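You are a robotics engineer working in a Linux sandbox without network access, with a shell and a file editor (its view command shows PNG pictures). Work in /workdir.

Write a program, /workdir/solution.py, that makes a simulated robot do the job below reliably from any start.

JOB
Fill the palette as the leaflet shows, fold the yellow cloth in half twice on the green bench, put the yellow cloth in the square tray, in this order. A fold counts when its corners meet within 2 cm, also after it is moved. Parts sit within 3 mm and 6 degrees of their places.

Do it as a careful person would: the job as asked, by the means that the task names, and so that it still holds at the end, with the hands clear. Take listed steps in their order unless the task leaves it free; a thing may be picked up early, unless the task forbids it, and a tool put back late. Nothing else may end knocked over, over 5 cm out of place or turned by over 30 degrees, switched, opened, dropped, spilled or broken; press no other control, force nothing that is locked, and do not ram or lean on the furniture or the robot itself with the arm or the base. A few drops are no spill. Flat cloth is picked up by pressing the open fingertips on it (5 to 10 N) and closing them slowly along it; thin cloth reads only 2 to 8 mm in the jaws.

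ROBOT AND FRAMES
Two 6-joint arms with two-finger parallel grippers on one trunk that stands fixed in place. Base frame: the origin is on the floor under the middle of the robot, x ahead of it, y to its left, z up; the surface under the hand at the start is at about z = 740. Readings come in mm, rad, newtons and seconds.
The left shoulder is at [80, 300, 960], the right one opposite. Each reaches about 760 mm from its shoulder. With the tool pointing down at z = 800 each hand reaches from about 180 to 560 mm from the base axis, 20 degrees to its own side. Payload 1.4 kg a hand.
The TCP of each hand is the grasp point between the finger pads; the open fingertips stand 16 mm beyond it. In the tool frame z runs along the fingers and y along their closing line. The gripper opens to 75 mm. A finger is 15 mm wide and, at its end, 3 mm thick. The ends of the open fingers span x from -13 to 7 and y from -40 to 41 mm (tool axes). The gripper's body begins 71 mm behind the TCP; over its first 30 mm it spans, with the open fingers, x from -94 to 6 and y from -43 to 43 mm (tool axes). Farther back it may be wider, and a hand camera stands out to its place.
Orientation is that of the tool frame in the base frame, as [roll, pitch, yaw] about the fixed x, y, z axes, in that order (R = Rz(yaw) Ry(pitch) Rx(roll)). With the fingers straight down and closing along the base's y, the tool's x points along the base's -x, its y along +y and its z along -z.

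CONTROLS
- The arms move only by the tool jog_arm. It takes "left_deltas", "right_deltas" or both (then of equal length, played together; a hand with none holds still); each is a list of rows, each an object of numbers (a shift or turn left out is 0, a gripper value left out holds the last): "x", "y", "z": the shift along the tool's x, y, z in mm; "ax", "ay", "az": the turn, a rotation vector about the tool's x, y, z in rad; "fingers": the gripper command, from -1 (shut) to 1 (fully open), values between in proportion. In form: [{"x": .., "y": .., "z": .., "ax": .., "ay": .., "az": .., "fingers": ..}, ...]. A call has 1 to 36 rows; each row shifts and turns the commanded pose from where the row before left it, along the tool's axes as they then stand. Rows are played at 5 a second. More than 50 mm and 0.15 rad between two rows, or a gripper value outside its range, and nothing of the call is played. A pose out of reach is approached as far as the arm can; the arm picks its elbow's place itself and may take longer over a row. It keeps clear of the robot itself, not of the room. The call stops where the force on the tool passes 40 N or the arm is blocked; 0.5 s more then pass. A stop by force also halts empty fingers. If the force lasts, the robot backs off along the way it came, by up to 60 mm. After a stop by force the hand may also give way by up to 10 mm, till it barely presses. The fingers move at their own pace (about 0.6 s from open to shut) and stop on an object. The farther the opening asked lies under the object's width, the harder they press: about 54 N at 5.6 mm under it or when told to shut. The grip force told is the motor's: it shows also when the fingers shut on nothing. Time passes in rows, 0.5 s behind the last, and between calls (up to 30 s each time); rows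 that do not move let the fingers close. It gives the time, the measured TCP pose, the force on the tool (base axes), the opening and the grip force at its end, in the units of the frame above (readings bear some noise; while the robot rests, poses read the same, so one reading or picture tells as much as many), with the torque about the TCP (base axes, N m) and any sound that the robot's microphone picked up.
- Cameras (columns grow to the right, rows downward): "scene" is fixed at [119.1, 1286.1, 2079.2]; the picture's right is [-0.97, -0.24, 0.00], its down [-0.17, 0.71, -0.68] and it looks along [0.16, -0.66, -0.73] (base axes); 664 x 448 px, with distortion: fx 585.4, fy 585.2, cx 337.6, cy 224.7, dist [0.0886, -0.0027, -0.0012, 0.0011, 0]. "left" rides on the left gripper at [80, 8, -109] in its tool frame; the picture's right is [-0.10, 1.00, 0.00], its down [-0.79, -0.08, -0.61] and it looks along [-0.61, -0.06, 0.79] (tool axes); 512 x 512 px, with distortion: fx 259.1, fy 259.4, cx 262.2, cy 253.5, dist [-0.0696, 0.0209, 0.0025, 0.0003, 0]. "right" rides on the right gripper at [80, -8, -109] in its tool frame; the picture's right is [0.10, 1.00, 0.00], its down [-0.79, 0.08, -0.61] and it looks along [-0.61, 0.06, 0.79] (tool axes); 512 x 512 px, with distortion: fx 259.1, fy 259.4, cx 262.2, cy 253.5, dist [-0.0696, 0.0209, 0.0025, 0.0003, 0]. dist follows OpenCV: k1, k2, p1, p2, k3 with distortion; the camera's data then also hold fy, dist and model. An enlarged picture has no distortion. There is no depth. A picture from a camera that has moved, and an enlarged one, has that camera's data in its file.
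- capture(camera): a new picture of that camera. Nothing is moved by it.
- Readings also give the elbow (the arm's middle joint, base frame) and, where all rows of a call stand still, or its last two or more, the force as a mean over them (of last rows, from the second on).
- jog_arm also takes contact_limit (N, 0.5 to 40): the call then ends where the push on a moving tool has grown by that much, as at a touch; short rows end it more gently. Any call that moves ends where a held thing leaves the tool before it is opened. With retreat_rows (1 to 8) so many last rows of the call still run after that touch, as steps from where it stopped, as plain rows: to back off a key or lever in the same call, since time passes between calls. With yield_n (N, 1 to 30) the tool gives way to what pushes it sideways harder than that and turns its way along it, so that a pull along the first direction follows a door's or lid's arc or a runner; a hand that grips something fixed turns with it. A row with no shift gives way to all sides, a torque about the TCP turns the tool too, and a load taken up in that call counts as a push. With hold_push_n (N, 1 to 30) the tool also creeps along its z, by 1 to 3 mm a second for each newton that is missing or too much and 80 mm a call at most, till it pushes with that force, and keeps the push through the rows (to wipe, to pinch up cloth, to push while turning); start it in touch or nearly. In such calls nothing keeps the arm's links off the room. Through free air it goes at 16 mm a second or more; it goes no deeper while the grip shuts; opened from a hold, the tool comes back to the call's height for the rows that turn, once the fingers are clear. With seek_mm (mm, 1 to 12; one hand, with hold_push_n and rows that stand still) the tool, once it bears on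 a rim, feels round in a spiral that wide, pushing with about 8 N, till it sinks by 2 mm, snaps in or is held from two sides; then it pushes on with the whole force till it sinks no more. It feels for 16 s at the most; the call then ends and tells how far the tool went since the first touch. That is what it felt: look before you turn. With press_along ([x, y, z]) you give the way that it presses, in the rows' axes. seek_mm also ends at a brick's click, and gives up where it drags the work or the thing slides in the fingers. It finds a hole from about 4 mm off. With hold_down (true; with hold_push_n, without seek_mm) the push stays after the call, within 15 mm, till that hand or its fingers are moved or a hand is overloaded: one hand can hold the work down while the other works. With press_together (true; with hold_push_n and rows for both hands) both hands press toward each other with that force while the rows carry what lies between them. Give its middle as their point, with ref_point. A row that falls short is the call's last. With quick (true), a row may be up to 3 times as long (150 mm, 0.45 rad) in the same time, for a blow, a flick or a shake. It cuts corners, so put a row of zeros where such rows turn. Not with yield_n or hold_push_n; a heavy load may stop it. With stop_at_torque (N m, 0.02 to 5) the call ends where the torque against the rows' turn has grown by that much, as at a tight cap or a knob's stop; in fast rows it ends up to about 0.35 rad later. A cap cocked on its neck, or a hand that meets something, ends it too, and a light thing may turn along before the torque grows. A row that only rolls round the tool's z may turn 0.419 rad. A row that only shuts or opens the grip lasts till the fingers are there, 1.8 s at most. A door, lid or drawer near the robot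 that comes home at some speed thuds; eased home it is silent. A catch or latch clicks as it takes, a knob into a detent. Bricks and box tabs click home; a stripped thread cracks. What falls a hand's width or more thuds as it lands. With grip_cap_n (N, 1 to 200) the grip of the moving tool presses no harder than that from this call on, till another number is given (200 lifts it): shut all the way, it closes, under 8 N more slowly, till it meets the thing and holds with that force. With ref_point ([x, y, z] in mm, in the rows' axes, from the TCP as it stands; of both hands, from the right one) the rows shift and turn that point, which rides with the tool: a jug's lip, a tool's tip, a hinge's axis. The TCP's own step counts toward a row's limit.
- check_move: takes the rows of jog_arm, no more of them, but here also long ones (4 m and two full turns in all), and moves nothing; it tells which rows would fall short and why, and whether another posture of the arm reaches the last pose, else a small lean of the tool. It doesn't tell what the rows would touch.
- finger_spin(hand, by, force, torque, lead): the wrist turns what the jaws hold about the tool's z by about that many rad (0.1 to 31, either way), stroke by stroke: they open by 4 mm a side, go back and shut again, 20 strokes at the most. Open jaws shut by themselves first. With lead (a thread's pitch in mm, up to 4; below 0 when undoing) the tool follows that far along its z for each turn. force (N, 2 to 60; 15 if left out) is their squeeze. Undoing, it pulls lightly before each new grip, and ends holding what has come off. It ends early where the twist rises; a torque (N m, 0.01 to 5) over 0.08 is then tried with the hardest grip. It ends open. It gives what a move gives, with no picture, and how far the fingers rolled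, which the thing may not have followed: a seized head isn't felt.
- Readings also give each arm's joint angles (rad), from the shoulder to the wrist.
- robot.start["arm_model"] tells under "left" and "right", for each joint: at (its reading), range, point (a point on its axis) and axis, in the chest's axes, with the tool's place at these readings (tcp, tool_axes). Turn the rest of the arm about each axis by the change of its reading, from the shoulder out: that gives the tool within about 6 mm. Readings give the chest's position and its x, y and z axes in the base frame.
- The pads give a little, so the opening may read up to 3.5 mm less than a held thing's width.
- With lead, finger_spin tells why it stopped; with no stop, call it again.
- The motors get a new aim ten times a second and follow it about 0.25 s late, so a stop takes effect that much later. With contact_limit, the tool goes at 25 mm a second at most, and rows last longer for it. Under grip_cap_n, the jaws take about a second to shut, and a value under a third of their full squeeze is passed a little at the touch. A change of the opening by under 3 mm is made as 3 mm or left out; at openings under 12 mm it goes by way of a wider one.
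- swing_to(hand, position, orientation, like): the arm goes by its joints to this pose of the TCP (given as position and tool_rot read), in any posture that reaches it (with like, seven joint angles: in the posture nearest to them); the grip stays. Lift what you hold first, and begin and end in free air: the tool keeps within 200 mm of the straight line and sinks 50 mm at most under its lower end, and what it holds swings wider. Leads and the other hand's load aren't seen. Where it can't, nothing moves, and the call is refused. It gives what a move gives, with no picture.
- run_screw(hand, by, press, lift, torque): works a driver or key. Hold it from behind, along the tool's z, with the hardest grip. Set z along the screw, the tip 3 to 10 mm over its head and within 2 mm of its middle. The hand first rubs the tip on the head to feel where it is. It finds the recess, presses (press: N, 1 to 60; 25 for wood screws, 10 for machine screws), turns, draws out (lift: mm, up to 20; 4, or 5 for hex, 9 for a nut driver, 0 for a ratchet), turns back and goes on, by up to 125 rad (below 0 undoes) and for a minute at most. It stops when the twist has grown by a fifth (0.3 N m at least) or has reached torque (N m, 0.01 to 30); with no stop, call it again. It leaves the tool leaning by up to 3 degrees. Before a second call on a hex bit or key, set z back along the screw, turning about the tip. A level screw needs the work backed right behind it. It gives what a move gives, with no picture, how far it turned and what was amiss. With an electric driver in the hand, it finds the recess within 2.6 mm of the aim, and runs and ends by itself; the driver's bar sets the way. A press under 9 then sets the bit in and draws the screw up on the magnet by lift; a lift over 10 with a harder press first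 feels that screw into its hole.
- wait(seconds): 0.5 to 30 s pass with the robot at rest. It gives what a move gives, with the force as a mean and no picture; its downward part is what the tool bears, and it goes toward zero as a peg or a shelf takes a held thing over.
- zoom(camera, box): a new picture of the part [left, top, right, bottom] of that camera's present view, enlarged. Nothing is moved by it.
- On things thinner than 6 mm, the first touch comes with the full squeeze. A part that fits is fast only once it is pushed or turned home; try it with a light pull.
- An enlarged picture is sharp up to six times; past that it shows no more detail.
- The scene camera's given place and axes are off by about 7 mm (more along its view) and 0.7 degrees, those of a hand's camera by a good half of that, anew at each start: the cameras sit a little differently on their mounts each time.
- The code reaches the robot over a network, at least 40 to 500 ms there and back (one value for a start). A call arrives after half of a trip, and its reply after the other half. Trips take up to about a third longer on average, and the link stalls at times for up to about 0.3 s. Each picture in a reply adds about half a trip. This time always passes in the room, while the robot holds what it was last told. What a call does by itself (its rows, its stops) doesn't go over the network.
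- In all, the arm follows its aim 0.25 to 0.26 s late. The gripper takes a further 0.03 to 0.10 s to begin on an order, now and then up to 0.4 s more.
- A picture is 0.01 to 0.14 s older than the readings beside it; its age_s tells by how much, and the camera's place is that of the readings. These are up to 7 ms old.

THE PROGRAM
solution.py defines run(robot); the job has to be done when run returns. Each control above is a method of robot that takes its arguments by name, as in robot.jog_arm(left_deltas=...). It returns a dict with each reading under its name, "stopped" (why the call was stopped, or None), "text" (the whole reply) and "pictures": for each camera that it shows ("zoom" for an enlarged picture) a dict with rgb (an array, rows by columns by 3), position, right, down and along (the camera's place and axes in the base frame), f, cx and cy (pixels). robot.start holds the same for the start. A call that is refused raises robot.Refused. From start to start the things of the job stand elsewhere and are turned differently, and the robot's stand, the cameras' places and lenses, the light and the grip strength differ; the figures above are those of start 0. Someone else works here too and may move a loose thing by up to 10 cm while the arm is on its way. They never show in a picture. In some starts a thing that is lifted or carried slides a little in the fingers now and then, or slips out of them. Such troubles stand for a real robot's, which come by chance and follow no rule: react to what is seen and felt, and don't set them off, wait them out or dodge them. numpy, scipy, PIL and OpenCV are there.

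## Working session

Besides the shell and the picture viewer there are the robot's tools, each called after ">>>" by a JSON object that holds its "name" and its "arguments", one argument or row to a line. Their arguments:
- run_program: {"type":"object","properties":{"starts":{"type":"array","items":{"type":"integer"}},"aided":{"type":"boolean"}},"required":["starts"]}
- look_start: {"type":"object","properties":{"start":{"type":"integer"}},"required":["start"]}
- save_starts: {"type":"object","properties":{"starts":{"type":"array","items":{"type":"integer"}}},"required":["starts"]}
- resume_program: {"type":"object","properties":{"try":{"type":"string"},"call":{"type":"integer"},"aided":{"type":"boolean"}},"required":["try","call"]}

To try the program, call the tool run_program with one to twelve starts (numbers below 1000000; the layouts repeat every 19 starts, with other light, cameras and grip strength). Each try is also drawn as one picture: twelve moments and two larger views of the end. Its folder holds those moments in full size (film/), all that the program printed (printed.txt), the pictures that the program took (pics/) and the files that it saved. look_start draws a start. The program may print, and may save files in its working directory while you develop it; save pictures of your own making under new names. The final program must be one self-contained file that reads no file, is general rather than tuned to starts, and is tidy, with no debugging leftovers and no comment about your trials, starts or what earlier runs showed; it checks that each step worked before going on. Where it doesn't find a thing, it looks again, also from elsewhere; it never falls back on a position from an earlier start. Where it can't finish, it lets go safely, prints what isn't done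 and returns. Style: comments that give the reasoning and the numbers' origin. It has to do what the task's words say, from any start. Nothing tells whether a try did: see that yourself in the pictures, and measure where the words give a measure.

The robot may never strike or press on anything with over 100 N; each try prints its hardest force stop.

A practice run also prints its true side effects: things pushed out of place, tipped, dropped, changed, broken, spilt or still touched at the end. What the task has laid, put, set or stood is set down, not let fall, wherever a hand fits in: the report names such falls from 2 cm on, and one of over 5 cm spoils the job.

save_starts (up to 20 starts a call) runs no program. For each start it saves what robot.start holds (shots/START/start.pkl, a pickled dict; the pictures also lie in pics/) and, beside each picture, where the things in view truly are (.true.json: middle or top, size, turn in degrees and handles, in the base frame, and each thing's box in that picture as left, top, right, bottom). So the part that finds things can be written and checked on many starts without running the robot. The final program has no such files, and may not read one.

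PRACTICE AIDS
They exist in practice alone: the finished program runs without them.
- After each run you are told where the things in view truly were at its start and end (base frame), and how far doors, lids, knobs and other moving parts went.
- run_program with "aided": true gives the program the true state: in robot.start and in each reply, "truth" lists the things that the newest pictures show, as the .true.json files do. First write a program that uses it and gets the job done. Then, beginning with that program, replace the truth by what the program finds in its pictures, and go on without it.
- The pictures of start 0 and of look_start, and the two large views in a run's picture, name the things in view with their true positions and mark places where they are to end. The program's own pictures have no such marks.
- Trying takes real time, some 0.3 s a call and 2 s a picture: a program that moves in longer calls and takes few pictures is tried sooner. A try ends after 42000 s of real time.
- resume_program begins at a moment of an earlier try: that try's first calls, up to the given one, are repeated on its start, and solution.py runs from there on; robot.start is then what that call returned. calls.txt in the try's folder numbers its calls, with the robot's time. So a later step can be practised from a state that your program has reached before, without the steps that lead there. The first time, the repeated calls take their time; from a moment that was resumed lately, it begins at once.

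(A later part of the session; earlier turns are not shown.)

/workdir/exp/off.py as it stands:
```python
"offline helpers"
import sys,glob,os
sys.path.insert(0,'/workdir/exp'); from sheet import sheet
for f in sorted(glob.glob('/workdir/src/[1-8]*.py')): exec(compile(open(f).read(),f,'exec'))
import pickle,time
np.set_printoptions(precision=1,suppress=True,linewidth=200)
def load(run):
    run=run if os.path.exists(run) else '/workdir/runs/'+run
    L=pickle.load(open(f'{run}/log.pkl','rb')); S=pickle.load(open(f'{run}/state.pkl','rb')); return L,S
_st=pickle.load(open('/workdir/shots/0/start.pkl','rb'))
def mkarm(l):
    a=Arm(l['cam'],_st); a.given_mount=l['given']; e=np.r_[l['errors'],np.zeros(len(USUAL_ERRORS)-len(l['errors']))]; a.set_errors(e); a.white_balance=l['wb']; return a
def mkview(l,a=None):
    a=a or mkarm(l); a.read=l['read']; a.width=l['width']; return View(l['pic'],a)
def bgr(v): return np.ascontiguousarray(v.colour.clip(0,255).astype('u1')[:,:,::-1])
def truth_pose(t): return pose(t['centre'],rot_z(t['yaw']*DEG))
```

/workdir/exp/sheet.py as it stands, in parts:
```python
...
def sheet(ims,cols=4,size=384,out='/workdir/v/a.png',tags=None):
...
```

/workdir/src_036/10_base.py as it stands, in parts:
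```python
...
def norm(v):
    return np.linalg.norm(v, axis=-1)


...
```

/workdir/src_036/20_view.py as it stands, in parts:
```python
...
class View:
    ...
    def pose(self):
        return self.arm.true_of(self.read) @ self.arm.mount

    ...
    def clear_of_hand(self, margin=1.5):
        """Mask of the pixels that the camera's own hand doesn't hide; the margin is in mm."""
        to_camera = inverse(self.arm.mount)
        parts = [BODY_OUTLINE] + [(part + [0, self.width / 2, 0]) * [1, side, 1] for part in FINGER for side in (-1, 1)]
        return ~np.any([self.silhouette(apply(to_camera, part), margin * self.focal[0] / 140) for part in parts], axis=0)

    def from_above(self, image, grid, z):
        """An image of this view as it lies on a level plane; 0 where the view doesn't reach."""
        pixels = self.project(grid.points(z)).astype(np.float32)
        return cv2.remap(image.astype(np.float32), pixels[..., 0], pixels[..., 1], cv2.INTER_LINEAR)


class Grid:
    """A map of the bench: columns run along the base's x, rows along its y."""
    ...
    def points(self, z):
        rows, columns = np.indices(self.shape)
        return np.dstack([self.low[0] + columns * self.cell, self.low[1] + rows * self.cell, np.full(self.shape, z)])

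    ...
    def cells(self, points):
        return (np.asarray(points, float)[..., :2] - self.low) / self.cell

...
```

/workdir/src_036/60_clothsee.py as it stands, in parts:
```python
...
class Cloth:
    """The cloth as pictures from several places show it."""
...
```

```bash
cd /workdir; for d in runs/036_start*; do echo "== $d"; grep -E "^  (over|near)|^DROPPED|^FOLD1|^   tips" $d/notes.txt | head -6 | grep -v patting | sed 's/array//g; s/ log.*//' | cut -c1-175 | head -4; grep -B12 -m1 "^  back" $d/notes.txt | grep "  pinch" | cut -c1-110; done 2>/dev/null | grep -v "^  near"
```

```text
== runs/036_start0
  over L1 [298, 176, 754] 2-1 [15, 2, 7] | L4 [285, -125, 741] 3-4 [25, 0, 9] d [17, 27] top 769.0
   tips [([312.4, 160.8, 752.6]), ([ 315.9, -102.4,  749.4])] corners [([282. , 183.6, 740. ]), ([ 285.5, -124.9,  740. ])] floor [743, 740]
DROPPED L1 [293, 177, 754] 2-1 [2, 7, -4] | L4 [286, -126, 741] 3-4 [2, 5, 2] d [8, 6] top 760.0
  pinch left slid [ 9.6 -0.2  2.7] w 2.4 2.4 lean 0.0 yaw -88 held [18.1  0.1  6.1]
  pinch right slid [ 7.6  0.1 -0.2] w 2.4 2.4 lean 0.07 yaw 92 held [25.1  6.7 13.1]
== runs/036_start19
  over L1 [300, 166, 741] 2-1 [13, 10, 20] | L4 [278, -126, 741] 3-4 [28, 0, 10] d [26, 30] top 766.0
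   tips [([314.4, 159.7, 752.2]), ([ 312.7, -103. ,  750.7])] corners [([284.4, 182. , 740. ]), ([ 280.8, -125.3,  740. ])] floor [742, 741]
DROPPED L1 [301, 167, 741] 2-1 [-30, 6, 5] | L4 [279, -126, 741] 3-4 [1, 1, 2] d [31, 2] top 761.0
  pinch left slid [10.2 -0.1  2.5] w 2.5 2.5 lean 0.0 yaw -87 held [17.2 -1.8  6.3]
  pinch right slid [8.6 1.3 0.9] w 2.5 2.2 lean 0.07 yaw 93 held [25.7  6.6 14. ]
== runs/036_start2
== runs/036_start25
  over L1 [290, 160, 751] 2-1 [20, 4, 4] | L4 [293, -140, 741] 3-4 [32, 8, 20] d [21, 39] top 768.0
   tips [([312.5, 145.6, 753.9]), ([ 324.2, -112.2,  748.7])] corners [([281.1, 171.4, 740. ]), ([ 294.8, -140.5,  740. ])] floor [744, 739]
DROPPED L1 [289, 161, 750] 2-1 [7, 4, -6] | L4 [293, -140, 741] 3-4 [13, 4, 11] d [10, 17] top 765.0
  pinch left slid [ 8.8 -0.8  4. ] w 2.6 2.6 lean 0.0 yaw -88 held [17.7 -1.3 11.6]
  pinch right slid [ 6.4  2.3 -0.9] w 2.6 2.2 lean 0.07 yaw 92 held [21.7 -0.1  3.2]
== runs/036_start26
== runs/036_start28
  over L1 [273, 177, 741] 2-1 [30, 4, 14] | L4 [274, -133, 741] 3-4 [22, 2, 14] d [33, 26] top 773.0
   tips [([302.5, 155.1, 760. ]), ([ 303.9, -108.1,  756.7])] corners [([272.1, 179.6, 740. ]), ([ 274.3, -132.6,  740. ])] floor [744, 742]
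DROPPED L1 [273, 177, 741] 2-1 [-23, 0, 1] | L4 [273, -133, 741] 3-4 [-3, 1, 2] d [23, 4] top 758.0
  pinch left slid [ 9.4 -0.8  4.5] w 2.4 2.4 lean 0.0 yaw -87 held [27.7  1.3 19.1]
  pinch right slid [8.4 1.8 1.8] w 2.2 2.2 lean 0.07 yaw 93 held [25.2  6.2 15. ]
== runs/036_start38
  over L1 [287, 175, 754] 2-1 [19, 0, 6] | L4 [281, -130, 741] 3-4 [25, 2, 10] d [20, 27] top 766.0
   tips [([308.3, 155.9, 753.6]), ([ 312.9, -105.1,  751. ])] corners [([276.7, 180. , 740. ]), ([ 282.7, -129. ,  740. ])] floor [744, 741]
DROPPED L1 [287, 174, 754] 2-1 [2, 4, -3] | L4 [282, -130, 741] 3-4 [-5, 7, 0] d [5, 9] top 771.0
  pinch left slid [ 8.3 -0.4  3.6] w 2.8 2.8 lean 0.0 yaw -86 held [19.4 -1.4  8. ]
  pinch right slid [8.5 1.8 1.4] w 2.4 2.4 lean 0.07 yaw 94 held [25.6  7.3 14. ]
== runs/036_start44
  over L1 [285, 168, 753] 2-1 [22, 13, 0] | L4 [280, -134, 742] 3-4 [21, 4, 13] d [26, 25] top 771.0
   tips [([307.1, 154.9, 755.8]), ([ 310.6, -107.9,  754.1])] corners [([277.5, 177.8, 740. ]), ([ 280.9, -132. ,  740. ])] floor [743, 739]
DROPPED L1 [283, 168, 752] 2-1 [-16, 8, -11] | L4 [280, -134, 743] 3-4 [-3, -1, -2] d [21, 4] top 758.0
  pinch left slid [ 9.6 -0.1  2.6] w 2.3 2.2 lean 0.0 yaw -89 held [26.  -0.1 16.6]
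  pinch right slid [ 7.3  1.9 -1. ] w 2.3 2.2 lean 0.07 yaw 91 held [26.3  6.2 13.3]
== runs/036_start47
  over L1 [285, 184, 741] 2-1 [33, -9, 16] | L4 [270, -130, 741] 3-4 [22, 3, 9] d [38, 24] top 767.0
   tips [([316.7, 156.7, 752.9]), ([ 299.9, -104.5,  751. ])] corners [([287.9, 182.3, 740. ]), ([ 269. , -126.1,  740. ])] floor [743, 741]
DROPPED L1 [285, 183, 741] 2-1 [-11, -8, 0] | L4 [270, -129, 741] 3-4 [17, 4, 3] d [14, 18] top 758.0
  pinch left slid [ 9.9 -0.7  3.4] w 2.3 2.3 lean 0.0 yaw -87 held [18.8  0.4  9.8]
  pinch right slid [11.3  3.2  1.4] w 2.3 2.3 lean 0.14 yaw 93 held [24.7  6.  14.6]
== runs/036_start6
  over L1 [281, 183, 744] 2-1 [29, -6, 13] | L4 [276, -126, 741] 3-4 [27, 1, 7] d [32, 28] top 766.0
   tips [([310.8, 160.8, 751.9]), ([ 308.5, -100.5,  748.1])] corners [([279.7, 186.3, 740. ]), ([ 278.8, -124.7,  740. ])] floor [743, 739]
DROPPED L1 [281, 182, 744] 2-1 [62, 1, 4] | L4 [276, -126, 741] 3-4 [65, 0, 15] d [62, 67] top 756.0
  pinch left slid [ 9.7 -0.1  2.5] w 2.6 2.4 lean 0.0 yaw -85 held [18.2 -0.2  9.3]
  pinch right slid [10.4  3.1 -1.2] w 2.2 2.2 lean 0.07 yaw 95 held [27.   6.3 13.5]
== runs/036_start7
== runs/036_start9
  over L1 [285, 178, 752] 2-1 [23, 9, 3] | L4 [281, -129, 741] 3-4 [23, 5, 15] d [25, 28] top 771.0
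   tips [([308.7, 160.1, 758. ]), ([ 313.8, -103. ,  756.1])] corners [([279. , 183.1, 740. ]), ([ 284.1, -127.3,  740. ])] floor [744, 742]
DROPPED L1 [282, 180, 743] 2-1 [-3, 4, 2] | L4 [281, -129, 741] 3-4 [1, 1, 2] d [5, 2] top 760.0
  pinch left slid [ 9.7 -1.1  3.5] w 2.5 2.5 lean 0.0 yaw -85 held [28.4  0.2 16.6]
  pinch right slid [8.9 3.7 1.9] w 2.2 2.2 lean 0.14 yaw 95 held [24.2  9.3 13.3]
```

```bash
cd /workdir; ls -la runs/03[346]*/log.pkl 2>/dev/null | awk '{print $5/1e6, $9}' | tr '\n' ' '; for s in 2 7 26; do echo "== $s"; grep -E "^SEEN|^PAIR|^NEAR|  pinch|  half|TROUBLE" runs/036_start$s/notes.txt | cut -c1-140; done; cat exp/rounds.py | head -30
```

```text
30.0035 runs/033_start0/log.pkl 31.5831 runs/033_start12/log.pkl 40.4714 runs/033_start19/log.pkl 40.4811 runs/033_start21/log.pkl 29.2123 runs/033_start28/log.pkl 31.5828 runs/033_start7/log.pkl 35.5303 runs/034_start0/log.pkl 40.2671 runs/034_start14/log.pkl 35.5276 runs/034_start19/log.pkl 38.0003 runs/034_start28/log.pkl 35.5291 runs/034_start6/log.pkl 38.0026 runs/034_start7/log.pkl 35.5283 runs/034_start9/log.pkl 30.0062 runs/036_start2/log.pkl 35.5298 runs/036_start26/log.pkl 30.0029 runs/036_start6/log.pkl 26.8453 runs/036_start7/log.pkl == 2
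SEEN [[369, 46, 741], [443, -25, 741], [477, -25, 741], [461, 190, 741]] d [ 34 103 129 171 216 216] 0.28 801.0
NEAR False
PAIR 1 -1 [(True, 1.5, 3, 3), (False, 0.5, 1, 49)]
  pinch right slid [8.7 9.8 1.5] w 8.8 8.4 lean 0.28 yaw 61 held [ -1.5 -15.3  19.8]
  pinch left slid [14.5 -4.4  2.7] w 2.3 2.3 lean 0.14 yaw -118 held [ 18.7 -10.   14.5]
  half 134 154
SEEN [[372, -19, 741], [323, -103, 742], [388, -2, 741], [269, 150, 741]] d [ 23  97 120 193 198 259] 0.3 796.0
NEAR False
PAIR 0 -1 [(True, 1.3, 3, 11), (False, 1.4, 1, 50)]
  pinch right slid [-0.1  0.8  0.6] w 4.6 4.6 lean 0.07 yaw 89 held [-26.7  -8.3  18.3]
  pinch left slid [ 6.  -1.2  3.9] w 2.5 2.5 lean 0.0 yaw -110 held [28.3 -7.4 20.2]
  half 145 154
SEEN [[362, 16, 741], [317, -114, 743], [368, -15, 741], [277, 166, 741]] d [ 32 111 138 172 203 283] 0.34 793.0
NEAR False
PAIR 0 1 [(False, 0.4, 0, 63), (False, 1.5, 1, 54)]
  pinch left slid [ 9.  -2.8  4.1] w 2.9 2.9 lean 0.0 yaw -152 held [-34.9  56.6  18.9]
  pinch right slid [0.8 1.5 1.2] w 9.2 8.8 lean 0.21 yaw 81 held [-11.3 -31.   30.6]
  half 147 154
== 7
SEEN [[338, 48, 741], [375, -58, 741], [427, -63, 742], [515, 122, 741]] d [ 52 112 142 192 205 228] 0.28 802.0
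NEAR False
PAIR 0 1 [(True, 1.5, 3, 4), (False, 0.9, 2, 12)]
  pinch right slid [7.1 3.9 1.2] w 2.5 2.5 lean 0.63 yaw 58 held [ 2.5 -1.1  6.8]
  pinch left slid [ 5.4 -4.9  1.9] w 2.0 2.0 lean 0.07 yaw -63 held [23.1  0.9 16.3]
  half 129 154
SEEN [[270, 160, 741], [348, -71, 741], [596, -102, 741], [581, 170, 741]] d [244 250 272 311 335 418] 0.83 764.0
NEAR False
PAIR 0 -1 [(True, 1.5, 0, 3), (True, 1.3, 1, 49)]
  pinch left slid [11.1 -3.6  3.7] w 2.5 2.5 lean 0.14 yaw -85 held [22.3 -1.5  5.1]
  pinch right slid [11.7 10.4  3.9] w 2.0 2.0 lean 0.35 yaw 89 held [ 15.8 -42.3  17.1]
  half 99 132
SEEN [[239, 150, 746], [296, -110, 741], [542, -145, 742], [543, 152, 741]] d [248 266 297 304 360 423] 0.85 763.0
NEAR False
PAIR 0 1 [(False, 0.4, 3, 4), (False, 0.9, 2, 14)]
  pinch left slid [ 3.9  1.  -0.1] w 8.5 8.2 lean 0.0 yaw -132 held [ 4.4 -2.7  6.5]
  pinch right slid [ 1.4 -0.7 -3.7] w 2.2 2.0 lean 0.0 yaw 124 held [10.6 -0.2  4.9]
  half 150 154
== 26
SEEN [[338, 48, 741], [375, -58, 741], [427, -63, 742], [515, 122, 741]] d [ 52 112 142 192 205 228] 0.28 802.0
NEAR False
PAIR 0 1 [(True, 1.5, 3, 3), (False, 0.8, 2, 12)]
  pinch right slid [2.8 3.6 0.9] w 2.9 2.7 lean 0.63 yaw 58 held [10.6 -1.7 10. ]
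  pinch left slid [ 3.6 -3.6  0.7] w 2.1 2.1 lean 0.07 yaw -62 held [22.8 -0.6 16.4]
  half 123 154
SEEN [[275, 178, 741], [331, -69, 741], [569, -122, 747], [584, 172, 741]] d [244 253 294 309 349 420] 0.86 767.0
NEAR False
PAIR 0 -1 [(True, 1.4, 0, 3), (True, 1.4, 1, 47)]
  pinch left slid [12.  -4.2  2.9] w 2.1 2.1 lean 0.14 yaw -91 held [33.3 -0.4 10.8]
  pinch right slid [14.8  8.6  4. ] w 2.3 2.3 lean 0.35 yaw 85 held [ 24.3 -25.6  12.6]
  half 103 131
SEEN [[250, 156, 743], [257, -98, 741], [465, -138, 741], [552, 126, 741]] d [212 254 278 303 364 370] 0.8 782.0
NEAR False
PAIR 0 1 [(True, 0.8, 3, 6), (False, 0.2, 2, 6)]
  pinch right slid [ 2.6  0.7 -0.5] w 4.4 4.4 lean 0.0 yaw 89 held [10.7  0.8  7.3]
  pinch left slid [ 6.6 -2.3  1.2] w 2.5 2.5 lean 0.21 yaw -92 held [19.5 10.6 13.8]
  half 128 154
exec(open('/workdir/exp/off.py').read())
# rounds.py RUN [starts] [size]: mosaic of every see_cloth (4 views) with true corners and found corners
import re
ims=[];tags=[];rows=[]
for r in sorted(glob.glob(f'/workdir/runs/{int(sys.argv[1]):03d}_*'),key=lambda r:int(r.split('start')[-1].split('_')[0])):
    s=r.split('start')[-1]
    if len(sys.argv)>2 and sys.argv[2]!='all' and s not in sys.argv[2].split(','): continue
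    L,S=load(r); row=[]
    for n in map(int,re.findall(r' log (\d+) t',open(r+'/notes.txt').read())):
        A={l['cam']:mkarm(l) for l in L[n-4:n]}; vs=[mkview(l,A[l['cam']]) for l in L[n-4:n]]
        oc=np.array(L[n-1]['truth']['yellow cloth']['own_corners']); c=Cloth(vs); m=c.middle
        g=Grid(m[:2]-215,m[:2]+215,1.0); acc=np.zeros(g.shape+(3,)); w=np.zeros(g.shape)
        for v in vs:
            k=v.from_above(v.clear_of_hand(3),g,741)*np.exp(-norm(g.points(0)[...,:2]-v.pose[:2,3])/8)*1e12
            acc+=v.from_above(v.colour,g,741)*k[...,None]; w+=k
        im=np.ascontiguousarray((acc/np.maximum(w,1e-30)[...,None]).clip(0,255).astype('u1').transpose(1,0,2)[::-1,::-1,::-1])
        P=lambda p:tuple((430-g.cells(p)[::-1]).round().astype(int))
        for i,p in enumerate(oc): cv2.circle(im,P(p),8,(255,0,0),1); cv2.putText(im,str(i),P(p+[-25,-5,0]),0,.6,(255,0,0),2)
        for k in c.corners: cv2.circle(im,P(k.point),3,(0,0,255),-1); cv2.putText(im,'%.1f'%k.doubt,P(k.point+[6,14,0]),0,.55,(255,255,255),2)
        row.append((im,f's{s} {n} {L[n-1]["tag"]}'))
    rows.append(row)
cols=max(map(len,rows))
for row in rows:
    for im,t in row+[(np.zeros((9,9,3),'u1'),'')]*(cols-len(row)): ims.append(im); tags.append(t)
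sheet(ims,cols,int(sys.argv[3]) if len(sys.argv)>3 else 300,tags=tags)
```

```bash
cd /workdir; python3 exp/rounds.py 036 2,7,26,6 330
```

```text
(no output)
```

View /workdir/v/a.png

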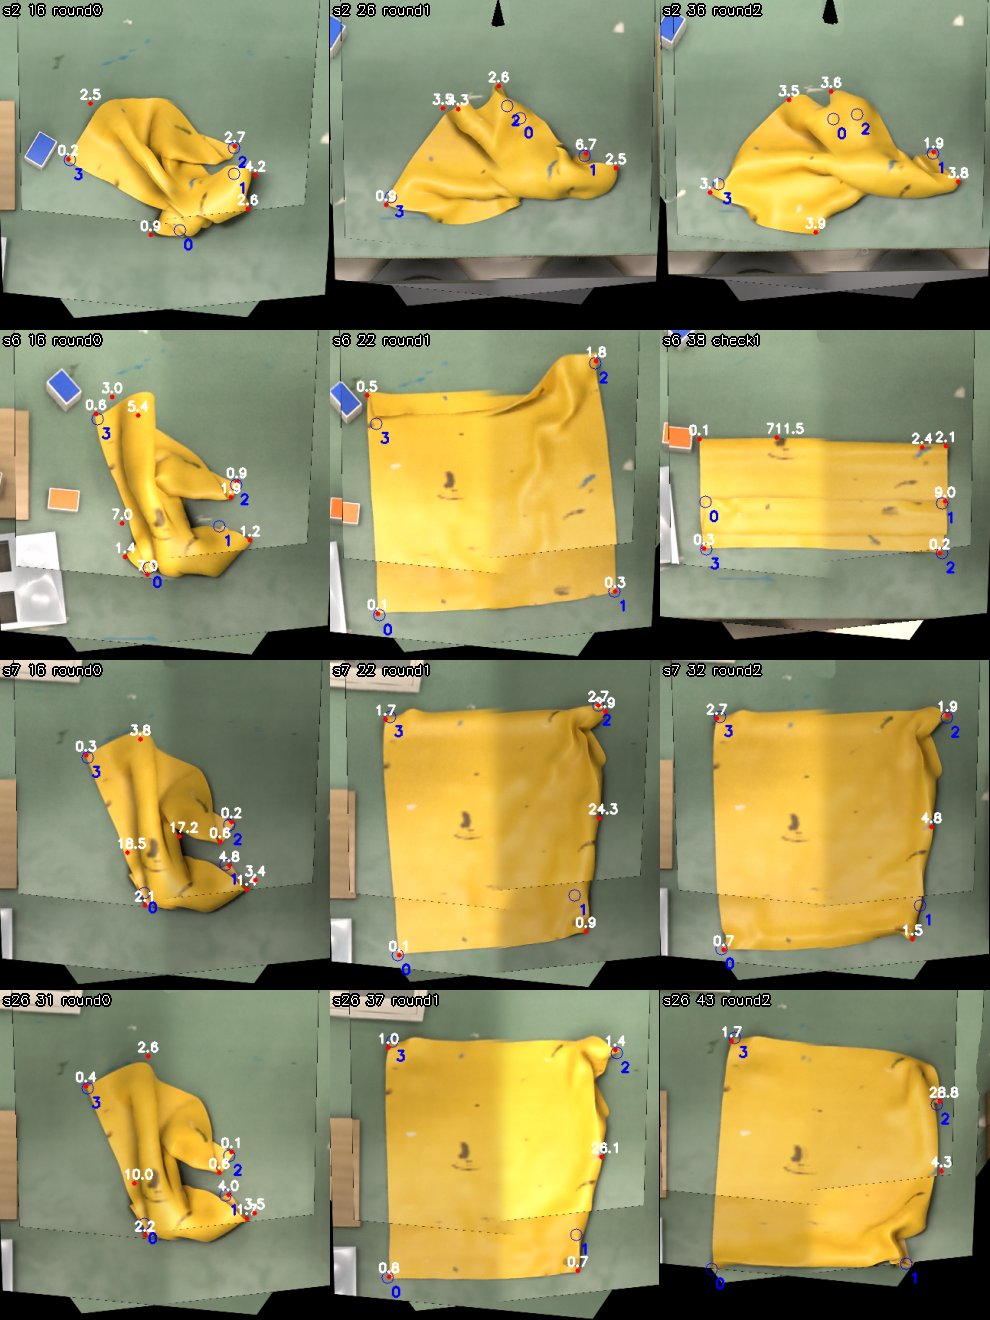

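```bash
cd /workdir; cat > exp/rounds2.py <<'E'
exec(open('/workdir/exp/off.py').read())
# rounds2.py size cols RUN:start ... : flat list of the see_cloth mosaics with tag round*
import re
ims=[];tags=[]
for a in sys.argv[3:]:
    run_,ss=a.split(':')
    for s in ss.split(','):
        r=f'/workdir/runs/{int(run_):03d}_start{s}'; L,S=load(r)
        for n in map(int,re.findall(r' log (\d+) t',open(r+'/notes.txt').read())):
            if not re.match(os.environ.get('TAGS','round'),L[n-1]['tag']): continue
            A={l['cam']:mkarm(l) for l in L[n-4:n]}; vs=[mkview(l,A[l['cam']]) for l in L[n-4:n]]
            oc=np.array(L[n-1]['truth']['yellow cloth']['own_corners']); c=Cloth(vs); m=c.middle
            g=Grid(m[:2]-215,m[:2]+215,1.0); acc=np.zeros(g.shape+(3,)); w=np.zeros(g.shape)
            for v in vs:
                k=v.from_above(v.clear_of_hand(3),g,741)*np.exp(-norm(g.points(0)[...,:2]-v.pose[:2,3])/8)*1e12
                acc+=v.from_above(v.colour,g,741)*k[...,None]; w+=k
            im=np.ascontiguousarray((acc/np.maximum(w,1e-30)[...,None]).clip(0,255).astype('u1').transpose(1,0,2)[::-1,::-1,::-1])
            P=lambda p:tuple((430-g.cells(p)[::-1]).round().astype(int))
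            for i,p in enumerate(oc): cv2.circle(im,P(p),8,(255,0,0),1); cv2.putText(im,str(i),P(p+[-25,-5,0]),0,.7,(255,0,0),2)
            for k in c.corners:
                if k.doubt<4: cv2.circle(im,P(k.point),3,(0,0,255),-1); cv2.putText(im,'%.1f'%k.doubt,P(k.point+[6,14,0]),0,.65,(255,255,255),2)
            ims.append(im); tags.append(f'{run_}/s{s} {L[n-1]["tag"]}')
sheet(ims,int(sys.argv[2]),int(sys.argv[1]),tags=tags)
E
ls runs/02[6-9]*/log.pkl runs/035*/log.pkl 2>/dev/null | tr '\n' ' '; python3 exp/rounds2.py 230 7 33:12,19,21,28,7 34:0,14,28,7,9
```

```text
runs/026_start3/log.pkl runs/027_start7/log.pkl runs/028_start13/log.pkl runs/028_start14/log.pkl runs/028_start16/log.pkl runs/028_start17/log.pkl runs/028_start21/log.pkl runs/028_start22/log.pkl runs/028_start9/log.pkl runs/029_start0/log.pkl runs/029_start14/log.pkl runs/029_start17/log.pkl runs/029_start2/log.pkl runs/029_start21/log.pkl runs/029_start28/log.pkl runs/029_start3/log.pkl runs/029_start7/log.pkl runs/029_start9/log.pkl runs/035_start0/log.pkl runs/035_start19/log.pkl runs/035_start2/log.pkl runs/035_start21/log.pkl runs/035_start28/log.pkl runs/035_start47/log.pkl runs/035_start6/log.pkl runs/035_start7/log.pkl runs/035_start9/log.pkl 
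```

View /workdir/v/a.png

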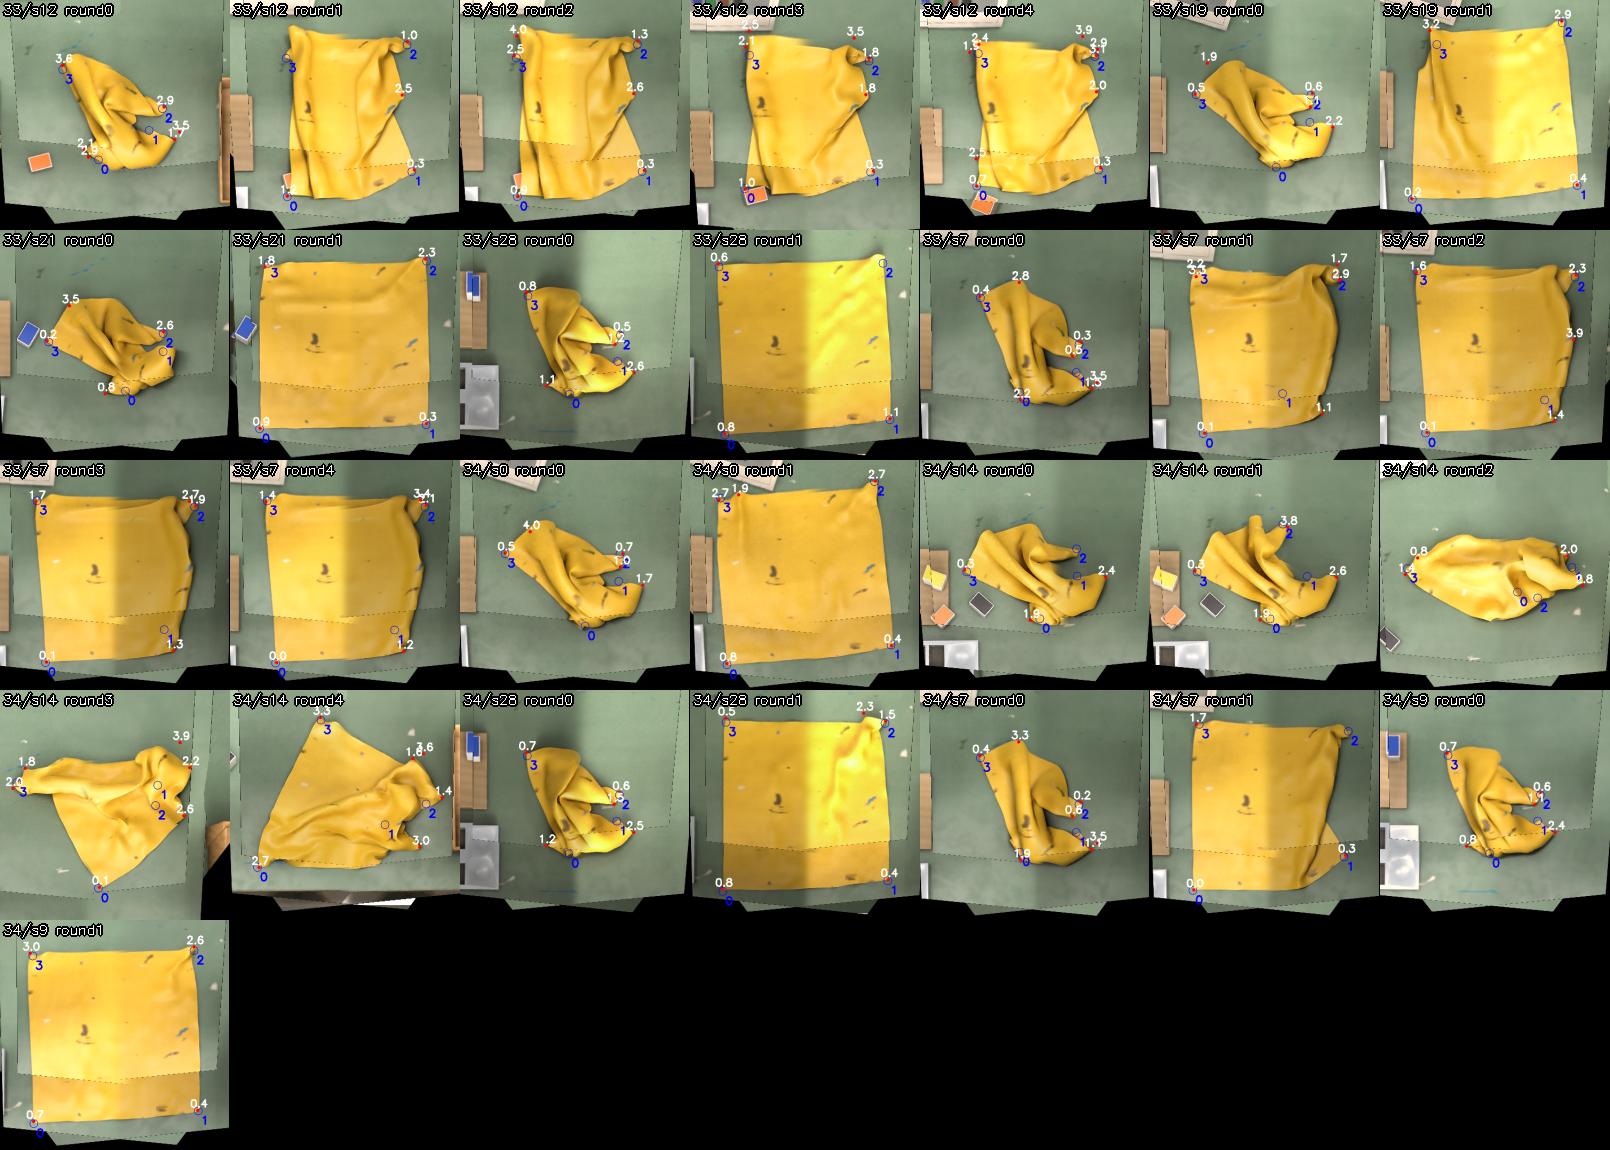

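```bash
cd /workdir; grep -E "^PAIR|  sight|  pinch|  half|TROUBLE|^room|call" runs/034_start14/notes.txt | cut -c1-170 | head -40; cat exp/off.py; cat exp/t5.py | sed -n 1,60p
```

```text
room [439.  50. 740.] tray [ 352. -210.  745.] 0.16 goal [ 371. -286.  745.] true [352.0, -205.0, 755.0] end -351
room [439.  50. 740.] tray [ 370. -288.  745.] 0.0 goal [ 371. -283.  745.] true [368.0, -284.0, 755.0] end -348
  area 0.28 True [252.5 153.3 252.5 153.3] call 53 log 16 t 59.1
PAIR 0 1 [(True, 1.5, 3, 5), (False, 1.4, 2, 6)]
  sight right False [534.9  75.9 740. ] [-3.8 -6.2  0. ] true [ 5.1 -1.9  1. ] log 16
  call 64 jog_arm stopped in row 11 (right hand): the held thing left the tool; the commanded pose is now the measured one [('stopped in row 11 (right hand)', 'the held t
  pinch right slid [ 5.4  4.2 -1.2] w 0.0 0.0 lean 0.63 yaw 78 held [22.2 41.3  9.5]
  sight right False [531.2  69.7 740. ] None true [-42.2   3.3   1. ] log 17
TROUBLE the cloth isn't where it was [('take', 1927), ('catch', 1906)]
  area 0.28 True [254.4 167.  254.4 167. ] call 85 log 22 t 103.0
PAIR 3 1 [(True, 1.5, 3, 6), (False, 0.7, 1, 53)]
  sight right False [488.   19.6 740. ] [-7.8  8.   0. ] true [ 1.  53.4  1. ] log 22
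  pinch right slid [16.7 12.  -2. ] w 8.7 8.7 lean 0.0 yaw 146 held [-10.6 -13.2  15.1]
  sight left True [499.7 284.5 740. ] [-6.6 -5.2  0. ] true [-7.7 -6.5  2. ] log 23
  pinch left slid [ 1.7 -1.9  2. ] w 2.3 2.3 lean 0.14 yaw -26 held [19.6  4.3 15.6]
  half 149 154
  area 0.38 True [324.3 161.4 324.3 161.4] call 141 log 32 t 182.0
PAIR 0 1 [(True, 1.4, 3, 27), (False, 0.2, 1, 63)]
  sight right False [621.2 -53.3 740. ] [ 7.7 17.8  0. ] true [-50.2 -38.7   1. ] log 32
  pinch right slid [33.3 20.7 -4.3] w 6.1 6.1 lean 0.54 yaw 14 held [ 63.4 -62.7 -37.3]
  sight left True [588.5 197.1 740. ] [10.  -6.3  0. ] true [-14.5  17.9   1. ] log 33
  pinch left slid [ 9.7 -3.9  2.9] w 0.0 0.0 lean 0.43 yaw -86 held [ 46.  -10.4  -2.7]
  sight left True [598.5 190.8 740. ] [ 15.3 -22.5   0. ] true [-34.5  24.2   1. ] log 34
  pinch left slid [11.5 -7.8  4.1] w 2.3 2.3 lean 0.68 yaw -86 held [ 46.9   6.3 -19.2]
  half 96 154
  area 0.51 True [288.5 266.4 288.5 266.4] call 195 log 39 t 277.4
PAIR 0 -1 [(True, 1.5, 0, 4), (False, 0.6, 1, 85)]
  sight right False [ 598.  -161.4  740. ] [-10.2  16.4   0. ] true [-37.   76.4   2. ] log 39
  pinch right slid [15.1  9.8 -3.8] w 2.7 2.7 lean 0.42 yaw 75 held [-32.8  26.3  27.6]
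  sight left True [369.6  23.6 740. ] [ 0.8 -4.2  0. ] true [-1.6  0.4  3. ] log 40
  pinch left slid [ 8.8 -2.1  5. ] w 2.7 2.7 lean 0.21 yaw -61 held [26.6 13.1  3.6]
  half 137 154
  area 0.64 True [273.6 308.8 273.6 308.8] call 243 log 49 t 361.2
PAIR 0 1 [(False, 0.4, 3, 4), (True, 1.0, 2, 32)]
  sight left False [515.2  69.9 740. ] [-4.8  3.3  0. ] true [-4.2 -0.9  1. ] log 49
  pinch left slid [6.1 2.4 2.4] w 1.9 1.9 lean 0.0 yaw -145 held [ 4.3 -1.2 15.5]
  sight right True [ 365.9 -158.2  740. ] [-9.  -2.4  0. ] true [-12.9  29.2   1. ] log 50
  pinch right slid [6.7 7.8 1.5] w 2.7 2.7 lean 0.35 yaw 34 held [14.7  3.9 16.4]
  half 144 154
"offline helpers"
import sys,glob,os
sys.path.insert(0,'/workdir/exp'); from sheet import sheet
for f in sorted(glob.glob('/workdir/src/[1-8]*.py')): exec(compile(open(f).read(),f,'exec'))
import pickle,time
np.set_printoptions(precision=1,suppress=True,linewidth=200)
def load(run):
    run=run if os.path.exists(run) else '/workdir/runs/'+run
    L=pickle.load(open(f'{run}/log.pkl','rb')); S=pickle.load(open(f'{run}/state.pkl','rb')); return L,S
_st=pickle.load(open('/workdir/shots/0/start.pkl','rb'))
def mkarm(l):
    a=Arm(l['cam'],_st); a.given_mount=l['given']; e=np.r_[l['errors'],np.zeros(len(USUAL_ERRORS)-len(l['errors']))]; a.set_errors(e); a.white_balance=l['wb']; return a
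def mkview(l,a=None):
    a=a or mkarm(l); a.read=l['read']; a.width=l['width']; return View(l['pic'],a)
def bgr(v): return np.ascontiguousarray(v.colour.clip(0,255).astype('u1')[:,:,::-1])
def truth_pose(t): return pose(t['centre'],rot_z(t['yaw']*DEG))
"kinematic dry run of plan v4 with hand-to-hand clearance: t5.py RUN:START[:y[:turn]] ..."
import sys,os,re; sys.path.insert(0,'/workdir/exp'); from fake import *
from scipy.spatial import cKDTree
import itertools
def surf(P,n=7):
    P=np.array(P,float); out=[]
    from scipy.spatial import ConvexHull
    for t in ConvexHull(P).simplices:
        a,b,c=P[t]; m=int(max(np.linalg.norm(a-b),np.linalg.norm(a-c),np.linalg.norm(c-b))/n)+2
        out+=[a+(b-a)*i/m+(c-a)*j/m for i in range(m+1) for j in range(m+1-i)]
    return np.unique(np.round(np.array(out)/4)*4,axis=0)
box=lambda x,y,z:list(itertools.product(x,y,z))
for arg in sys.argv[1:]:
    run_,n,*rest=arg.split(':'); n=int(n)
    os.makedirs(f'/tmp/f/099_start{n}',exist_ok=True); os.chdir(f'/tmp/f/099_start{n}'); os.system('rm -f *')
    G={}; exec(compile(open('/workdir/solution.py').read(),'solution.py','exec'),G); globals().update({k:v for k,v in G.items() if k not in('G','n')})
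    fk=Fake(n,G); rig,pal=setup(fk); fk.rig=rig; LIMIT[:]=[1e5,100,1e5]; Lf,R=rig.arms
    BODY=np.vstack([surf(box((-94,10),(-43,43),(-68,-101))),surf(box((-95,10),(-52,52),(-101,-170))),surf(box((10,100),(-30,30),(-92,-135))),surf(box((-95,5),(-45,45),(-170,-280)))]); FP=np.vstack([surf(f) for f in FINGER])
    worst={}
    def watch():
        P=[apply(a.true_of(fk.T[a.name]),np.vstack([BODY]+[(FP+[0,fk.w[a.name]/2,0])*[1,s,1] for s in (-1,1)])) for a in rig.arms]
        w=norm(apply(fk.T['left'],-WRIST_TO_TCP)-apply(fk.T['right'],-WRIST_TO_TCP))
        d=cKDTree(P[0]).query(P[1],distance_upper_bound=99)[0].min() if w<400 else 99
        if d<int(os.environ.get('SHOW',0)):
            dd,ii=cKDTree(P[0]).query(P[1]); j=dd.argmin(); print('     ',rig.robot.calls,round(d),[(tips_of(a.true_of(fk.T[a.name])).round(),apply(inverse(a.true_of(fk.T[a.name])),p).round()) for a,p in zip(rig.arms,(P[0][ii[j]],P[1][j]))])
        for k,v in (('gap',d),('wrist',w),('x',min(p[p[:,2]<850,0].min(initial=999) for p in P))):
            if v<worst.get(k,(1e9,))[0]: worst[k]=(round(min(v,999)),rig.robot.calls)
    fk.watch=watch
    L=pickle.load(open(f'/workdir/runs/{run_}_start{n}/log.pkl','rb'))
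    def mk(l):
        a=getattr(rig,l['cam']); r,w=a.read,a.width; a.read=l['read']; a.width=l['width']; v=View(l['pic'],a); a.read,a.width=r,w; return v
    txt=open(f'/workdir/runs/{run_}_start{n}/notes.txt').read(); ns=list(map(int,re.findall(r' log (\d+) t',txt))); TRUTH.update(L[ns[0]-1]['truth'])
    F=Folder(rig,pal); B=Bench([mk(l) for l in L[:6]],pal)
    def attempt(name,f):
        t=fk.t; worst.clear()
        try: f(); print('  ',name,'ok',round(fk.t-t),worst)
        except Exception as e:
            print('  ',name,repr(e),[(x.name,x.lineno) for x in traceback.extract_tb(e.__traceback__)][2:])
    G['survey']=lambda *a:B; st=G['slide_tray']
    def st2(r,b,t,g): fk.shut=6; st(r,b,t,g); fk.shut=2; G['find_tray']=lambda v:g
    G['slide_tray']=st2
    attempt('room',F.make_room); print(n,F.place,F.tray_home[:3,3],F.tray[:3,3],round(F.bench.near),round(B.right_end),B.far[np.searchsorted(B.grid.low[1]+np.arange(len(B.far))*3,[-450,-350,-250,-100,0,100])])
    if rest: F.place[1]=float(rest[0])
    turn=float(rest[1]) if len(rest)>1 else 0
    F.cloth=Cloth([mk(l) for l in L[ns[0]-4:ns[0]]])
    def true(C): TRUTH['yellow cloth']=dict(TRUTH['yellow cloth'],own_corners=np.array(C).tolist())
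    sq=lambda m,hx,hy,a=0:np.array([m+rot_z(a)@[x*hx,y*hy,0] for x,y in ((-1,-1),(1,-1),(1,1),(-1,1))])
    G['outermost']=lambda v,p,*a:p
    if not rest:
        attempt('clear',lambda:dev_clear(F))
        fk.poly=np.array([at_height(p,740) for p in F.cloth.grid.place(max(cv2.findContours(F.cloth.mask.astype('u1'),0,2)[0],key=len)[:,0])])
        holds,way=F.pairs()[0]; g=F.grips_for(holds)
        Hold.moved_by=lambda s,v:np.zeros(3)
        attempt('take',lambda:F.take(g,holds)); attempt('lay',lambda:F.lay_out(F.hang(330),1)); attempt('lay-',lambda:F.lay_out(130,-1))
        fk.poly=sq(F.place-[15,0,0],152,152,.1); true(fk.poly[[3,0,1,2]]+[[0,0,0],[0,0,0],[0,0,9],[0,0,9]])
        def f1():
            F.cloth=see_cloth(rig,F.place); F.cloth.corner_near=lambda p,w:TrueCorner(p,F.place); h=F.near_edge(); F.take(F.grips_for(h),h); print(F.fold_once(F.hang(F.hem)))
        attempt('fold1',f1); os.system('grep -h -e pinch -e half -e tips notes.txt | cut -c1-150')
    fk.poly=sq(at_height([F.hem+77+float(os.environ.get('DX',0)),F.place[1]],740),78,154,turn); true(fk.poly[[3,0,0,3]]); fk.shut=4; IDX[:]=[0,1,2,3]
    os.system('rm -f notes.txt')
```

```bash
cd /workdir; python3 - <<'E'
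import glob,re
rows=[]
for d in sorted(glob.glob('runs/029_*')+glob.glob('runs/03[3-6]_*')):
    try: t=open(d+'/notes.txt').read()
    except: continue
    parts=t.split('\nSEEN ')
    if len(parts)<3: continue
    s=int(d.split('start')[1]); r0=parts[1]
    pair=re.search(r'PAIR (\d+) (-?\d) (.*)',r0)
    if not pair: continue
    pr=re.findall(r'\((\w)\w+, ([\d.]+), (\d), (\d+)\)',pair[3])
    pin=re.findall(r'sight right \w+ \[ ?(\d+)\S* +(-?\d+).*\n(?:  call.*\n)?  pinch right.* w \S+ (\S+) lean (\S+) yaw (\S+)',r0)
    half=re.findall(r'half (\d+)',r0); opn=[re.search(r'\] ([\d.]+) [\d.]+\n',p) for p in parts[2:7]]
    rows.append((s%19,d[5:8],s,pair[1],' '.join(f'{a}{c}:{e}' for a,b,c,e in pr),pin,half,[o[1] for o in opn if o],'F1' if '  back' in t else '', 'T'*t.count('TROUBLE')))
for r in sorted(rows): print(*[str(x).replace("'",'') for x in r])
E
```

```text
0 029 0 0 T3:2 F2:14 [(442, -62, 2.1, 0.42, 94)] [132] [0.94, 0.46] F1 
0 033 0 0 T3:1 F2:14 [(442, -62, 1.8, 0.35, 92)] [148] [0.97, 0.48] F1 
0 033 19 0 T3:2 F2:11 [(445, -60, 2.2, 0.42, 95)] [138] [0.9, 0.51, 0.26] F1 
0 034 0 0 T3:1 F2:14 [(442, -62, 1.8, 0.35, 92)] [125] [0.97, 0.48, 0.29] F1 
0 034 19 0 T3:3 F2:11 [(445, -60, 2.0, 0.42, 95)] [135] [0.97, 0.51, 0.28] F1 
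0 035 0 0 T3:1 F2:14 [(442, -62, 2.1, 0.35, 94)] [149] [0.97, 0.85] F1 
0 035 19 0 T3:3 F2:11 [(445, -60, 2.0, 0.35, 95)] [132] [0.95, 0.78] F1 
0 035 38 0 T3:3 F2:11 [(445, -62, 2.2, 0.35, 93)] [135] [0.91, 0.8, 0.82] F1 T
0 036 0 0 T3:2 F2:14 [(442, -62, 1.8, 0.35, 92)] [132] [0.93] F1 
0 036 19 0 T3:2 F2:11 [(444, -60, 1.7, 0.42, 94)] [124] [0.95] F1 
0 036 38 0 T3:3 F2:10 [(446, -62, 1.8, 0.35, 94)] [132] [0.94] F1 
2 029 2 0 T3:3 F2:5 [(473, -22, 1.9, 0.42, 89)] [135] [0.99, 0.5] F1 
2 029 21 0 T3:3 F2:5 [(473, -22, 1.6, 0.42, 90)] [136] [0.98, 0.51, 0.29] F1 
2 033 2 0 T3:3 F2:5 [(473, -22, 1.9, 0.42, 90)] [137] [0.96, 0.5, 0.27] F1 
2 033 21 0 T3:3 F2:5 [(473, -22, 1.8, 0.42, 90)] [137] [0.98, 0.5, 0.28] F1 
2 034 2 1 T3:4 F2:4 [(473, -22, 2.1, 0.42, 90)] [138] [0.94, 0.47, 0.24] F1 
2 034 21 0 T3:3 F1:62 [(387, -51, 8.6, 0.28, 60)] [151] [0.41, 0.96, 0.51, 0.25] F1 
2 035 2 1 T3:3 F1:50 [(396, -42, 3.8, 0.35, 59)] [136] [0.37, 0.96] F1 
2 035 21 0 T3:3 F1:63 [(385, -49, 3.9, 0.28, 54)] [143] [0.33, 0.59, 0.51]  
2 035 40 0 T3:4 F1:62 [(387, -54, 3.8, 0.21, 60)] [144] [0.35, 0.75, 0.74]  
2 036 2 1 T3:3 F1:49 [(397, -43, 8.4, 0.28, 61)] [134] [0.3, 0.34]  
3 029 3 0 F3:15 F2:7 [(486, 36, 1.9, 0.63, 71)] [120] [0.68, 0.67, 0.88, 0.89]  T
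4 033 4 0 T3:5 F2:3 [(359, -155, 2.0, 0.49, 68)] [106] [0.69, 0.69, 0.79, 0.96, 0.51] F1 T
4 034 4 0 T0:40 F1:38 [(269, -172, 8.2, 0.42, 70)] [126] [0.55, 0.55, 0.87, 0.5, 0.27] F1 T
6 033 6 0 T3:7 F2:9 [(435, -3, 1.8, 0.63, 74)] [135] [0.99, 0.49, 0.25] F1 
6 034 6 0 T3:7 F2:10 [(435, -2, 1.4, 0.63, 72)] [139] [0.98, 0.52, 0.29] F1 
6 035 6 0 T3:7 F2:9 [(435, -2, 1.8, 0.63, 74)] [138] [0.99, 0.98] F1 
6 035 25 0 T3:7 F2:9 [(435, -5, 1.9, 0.63, 73)] [134] [0.92, 0.94] F1 
6 036 6 0 T3:7 F2:10 [(434, -2, 1.9, 0.63, 74)] [134] [0.89] F1 
6 036 25 0 T3:7 F2:8 [(435, -5, 1.9, 0.63, 73)] [136] [0.91] F1 
6 036 44 0 T3:6 F2:11 [(433, -3, 2.0, 0.63, 73)] [134] [0.94] F1 
7 029 7 0 T3:4 F2:13 [(416, -56, 2.5, 0.63, 57)] [122] [0.83, 0.96, 0.98, 0.51] F1 
7 033 7 0 T3:4 F2:13 [(416, -56, 2.5, 0.63, 57)] [122] [0.73, 0.83, 0.83, 0.83]  TTT
7 034 7 0 T3:4 F2:12 [(416, -56, 2.2, 0.63, 58)] [124] [0.82, 0.45, 0.24] F1 
7 035 7 0 T3:6 F2:13 [(416, -55, 2.2, 0.63, 55)] [123] [0.84, 0.88] F1 
7 036 7 0 T3:4 F2:12 [(415, -57, 2.5, 0.63, 58)] [129] [0.83, 0.85]  
7 036 26 0 T3:3 F2:12 [(415, -57, 2.7, 0.63, 58)] [123] [0.86, 0.8]  
9 029 9 0 T3:6 F2:8 [(466, 15, 2.5, 0.63, 77)] [132] [0.91, 0.5, 0.23] F1 
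9 029 28 0 T3:9 F2:7 [(467, 15, 2.2, 0.63, 76)] [132] [0.96, 0.51, 0.34] F1 
9 033 9 0 T3:6 F2:8 [(466, 15, 2.5, 0.63, 77)] [135] [0.99, 0.49, 0.24] F1 
9 033 28 0 T3:7 F2:7 [(467, 15, 2.2, 0.63, 76)] [138] [0.97, 0.51] F1 
9 034 9 0 T3:6 F2:8 [(466, 15, 2.8, 0.63, 77)] [136] [0.98, 0.49, 0.3] F1 
9 034 28 0 T3:7 F2:7 [(467, 15, 2.2, 0.63, 76)] [134] [0.96, 0.51, 0.29] F1 
9 035 9 0 T3:6 F2:8 [(466, 15, 1.9, 0.63, 77)] [137] [0.87, 0.79] F1 
9 035 28 0 T3:7 F2:6 [(468, 15, 2.6, 0.63, 78)] [137] [0.97, 0.9] F1 
9 035 47 0 T3:6 F2:9 [(465, 15, 2.3, 0.63, 76)] [136] [0.89] F1 
9 036 9 0 T3:6 F2:8 [(466, 15, 1.9, 0.63, 77)] [135] [0.92] F1 
9 036 28 0 T3:7 F2:6 [(468, 14, 1.8, 0.63, 78)] [139] [0.98] F1 
9 036 47 0 T3:6 F2:8 [(466, 15, 2.1, 0.63, 76)] [136] [0.99] F1 
10 029 10 0 T3:5 F2:11 [(527, -84, 2.6, 0.35, 88)] [121] [0.77, 0.99, 0.49, 0.3] F1 
10 033 10 0 T3:5 F2:11 [(527, -84, 1.8, 0.35, 88)] [143] [0.99, 0.5, 0.3] F1 
10 034 10 1 F0:18 F1:43 [(459, -114, 2.8, 0.63, 73)] [132] [0.49, 0.69, 0.63, 0.88] F1 
12 033 12 0 F3:8 F2:3 [(432, -147, 2.3, 0.14, 78)] [108] [0.62, 0.62, 0.57, 0.56]  TTT
13 029 13 0 T3:4 F2:6 [(434, 40, 2.2, 0.63, 58)] [129] [0.81, 0.98, 0.5, 0.3] F1 
13 034 13 0 T3:4 F2:5 [(434, 40, 2.6, 0.63, 59)] [125] [0.74, 0.94, 1.0, 0.52, 0.29] F1 
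14 029 14 0 T3:6 F2:6 [(534, 75, 2.3, 0.63, 78)] [145] [0.99, 0.51] F1 
14 033 14 0 T3:5 F2:6 [(534, 75, 3.8, 0.63, 78)] [136] [0.95, 0.47, 0.27] F1 
14 034 14 0 T3:5 F2:6 [(534, 75, 0.0, 0.63, 78)] [] [0.27, 0.35, 0.46, 0.62]  T
16 029 16 0 F3:7 F2:5 [(460, -89, 2.5, 0.21, 82)] [107] [0.61, 0.75, 0.84, 0.5] F1 
17 029 17 0 F3:19 F2:5 [(493, 16, 1.8, 0.42, 77)] [108] [0.61, 0.44, 0.71, 0.71]  T
```

```bash
cd /workdir; python3 exp/rounds2.py 230 7 29:3,17,7 35:2,21 28:16,13,22 2>&1 | tail -3
```

```text
(no output)
```

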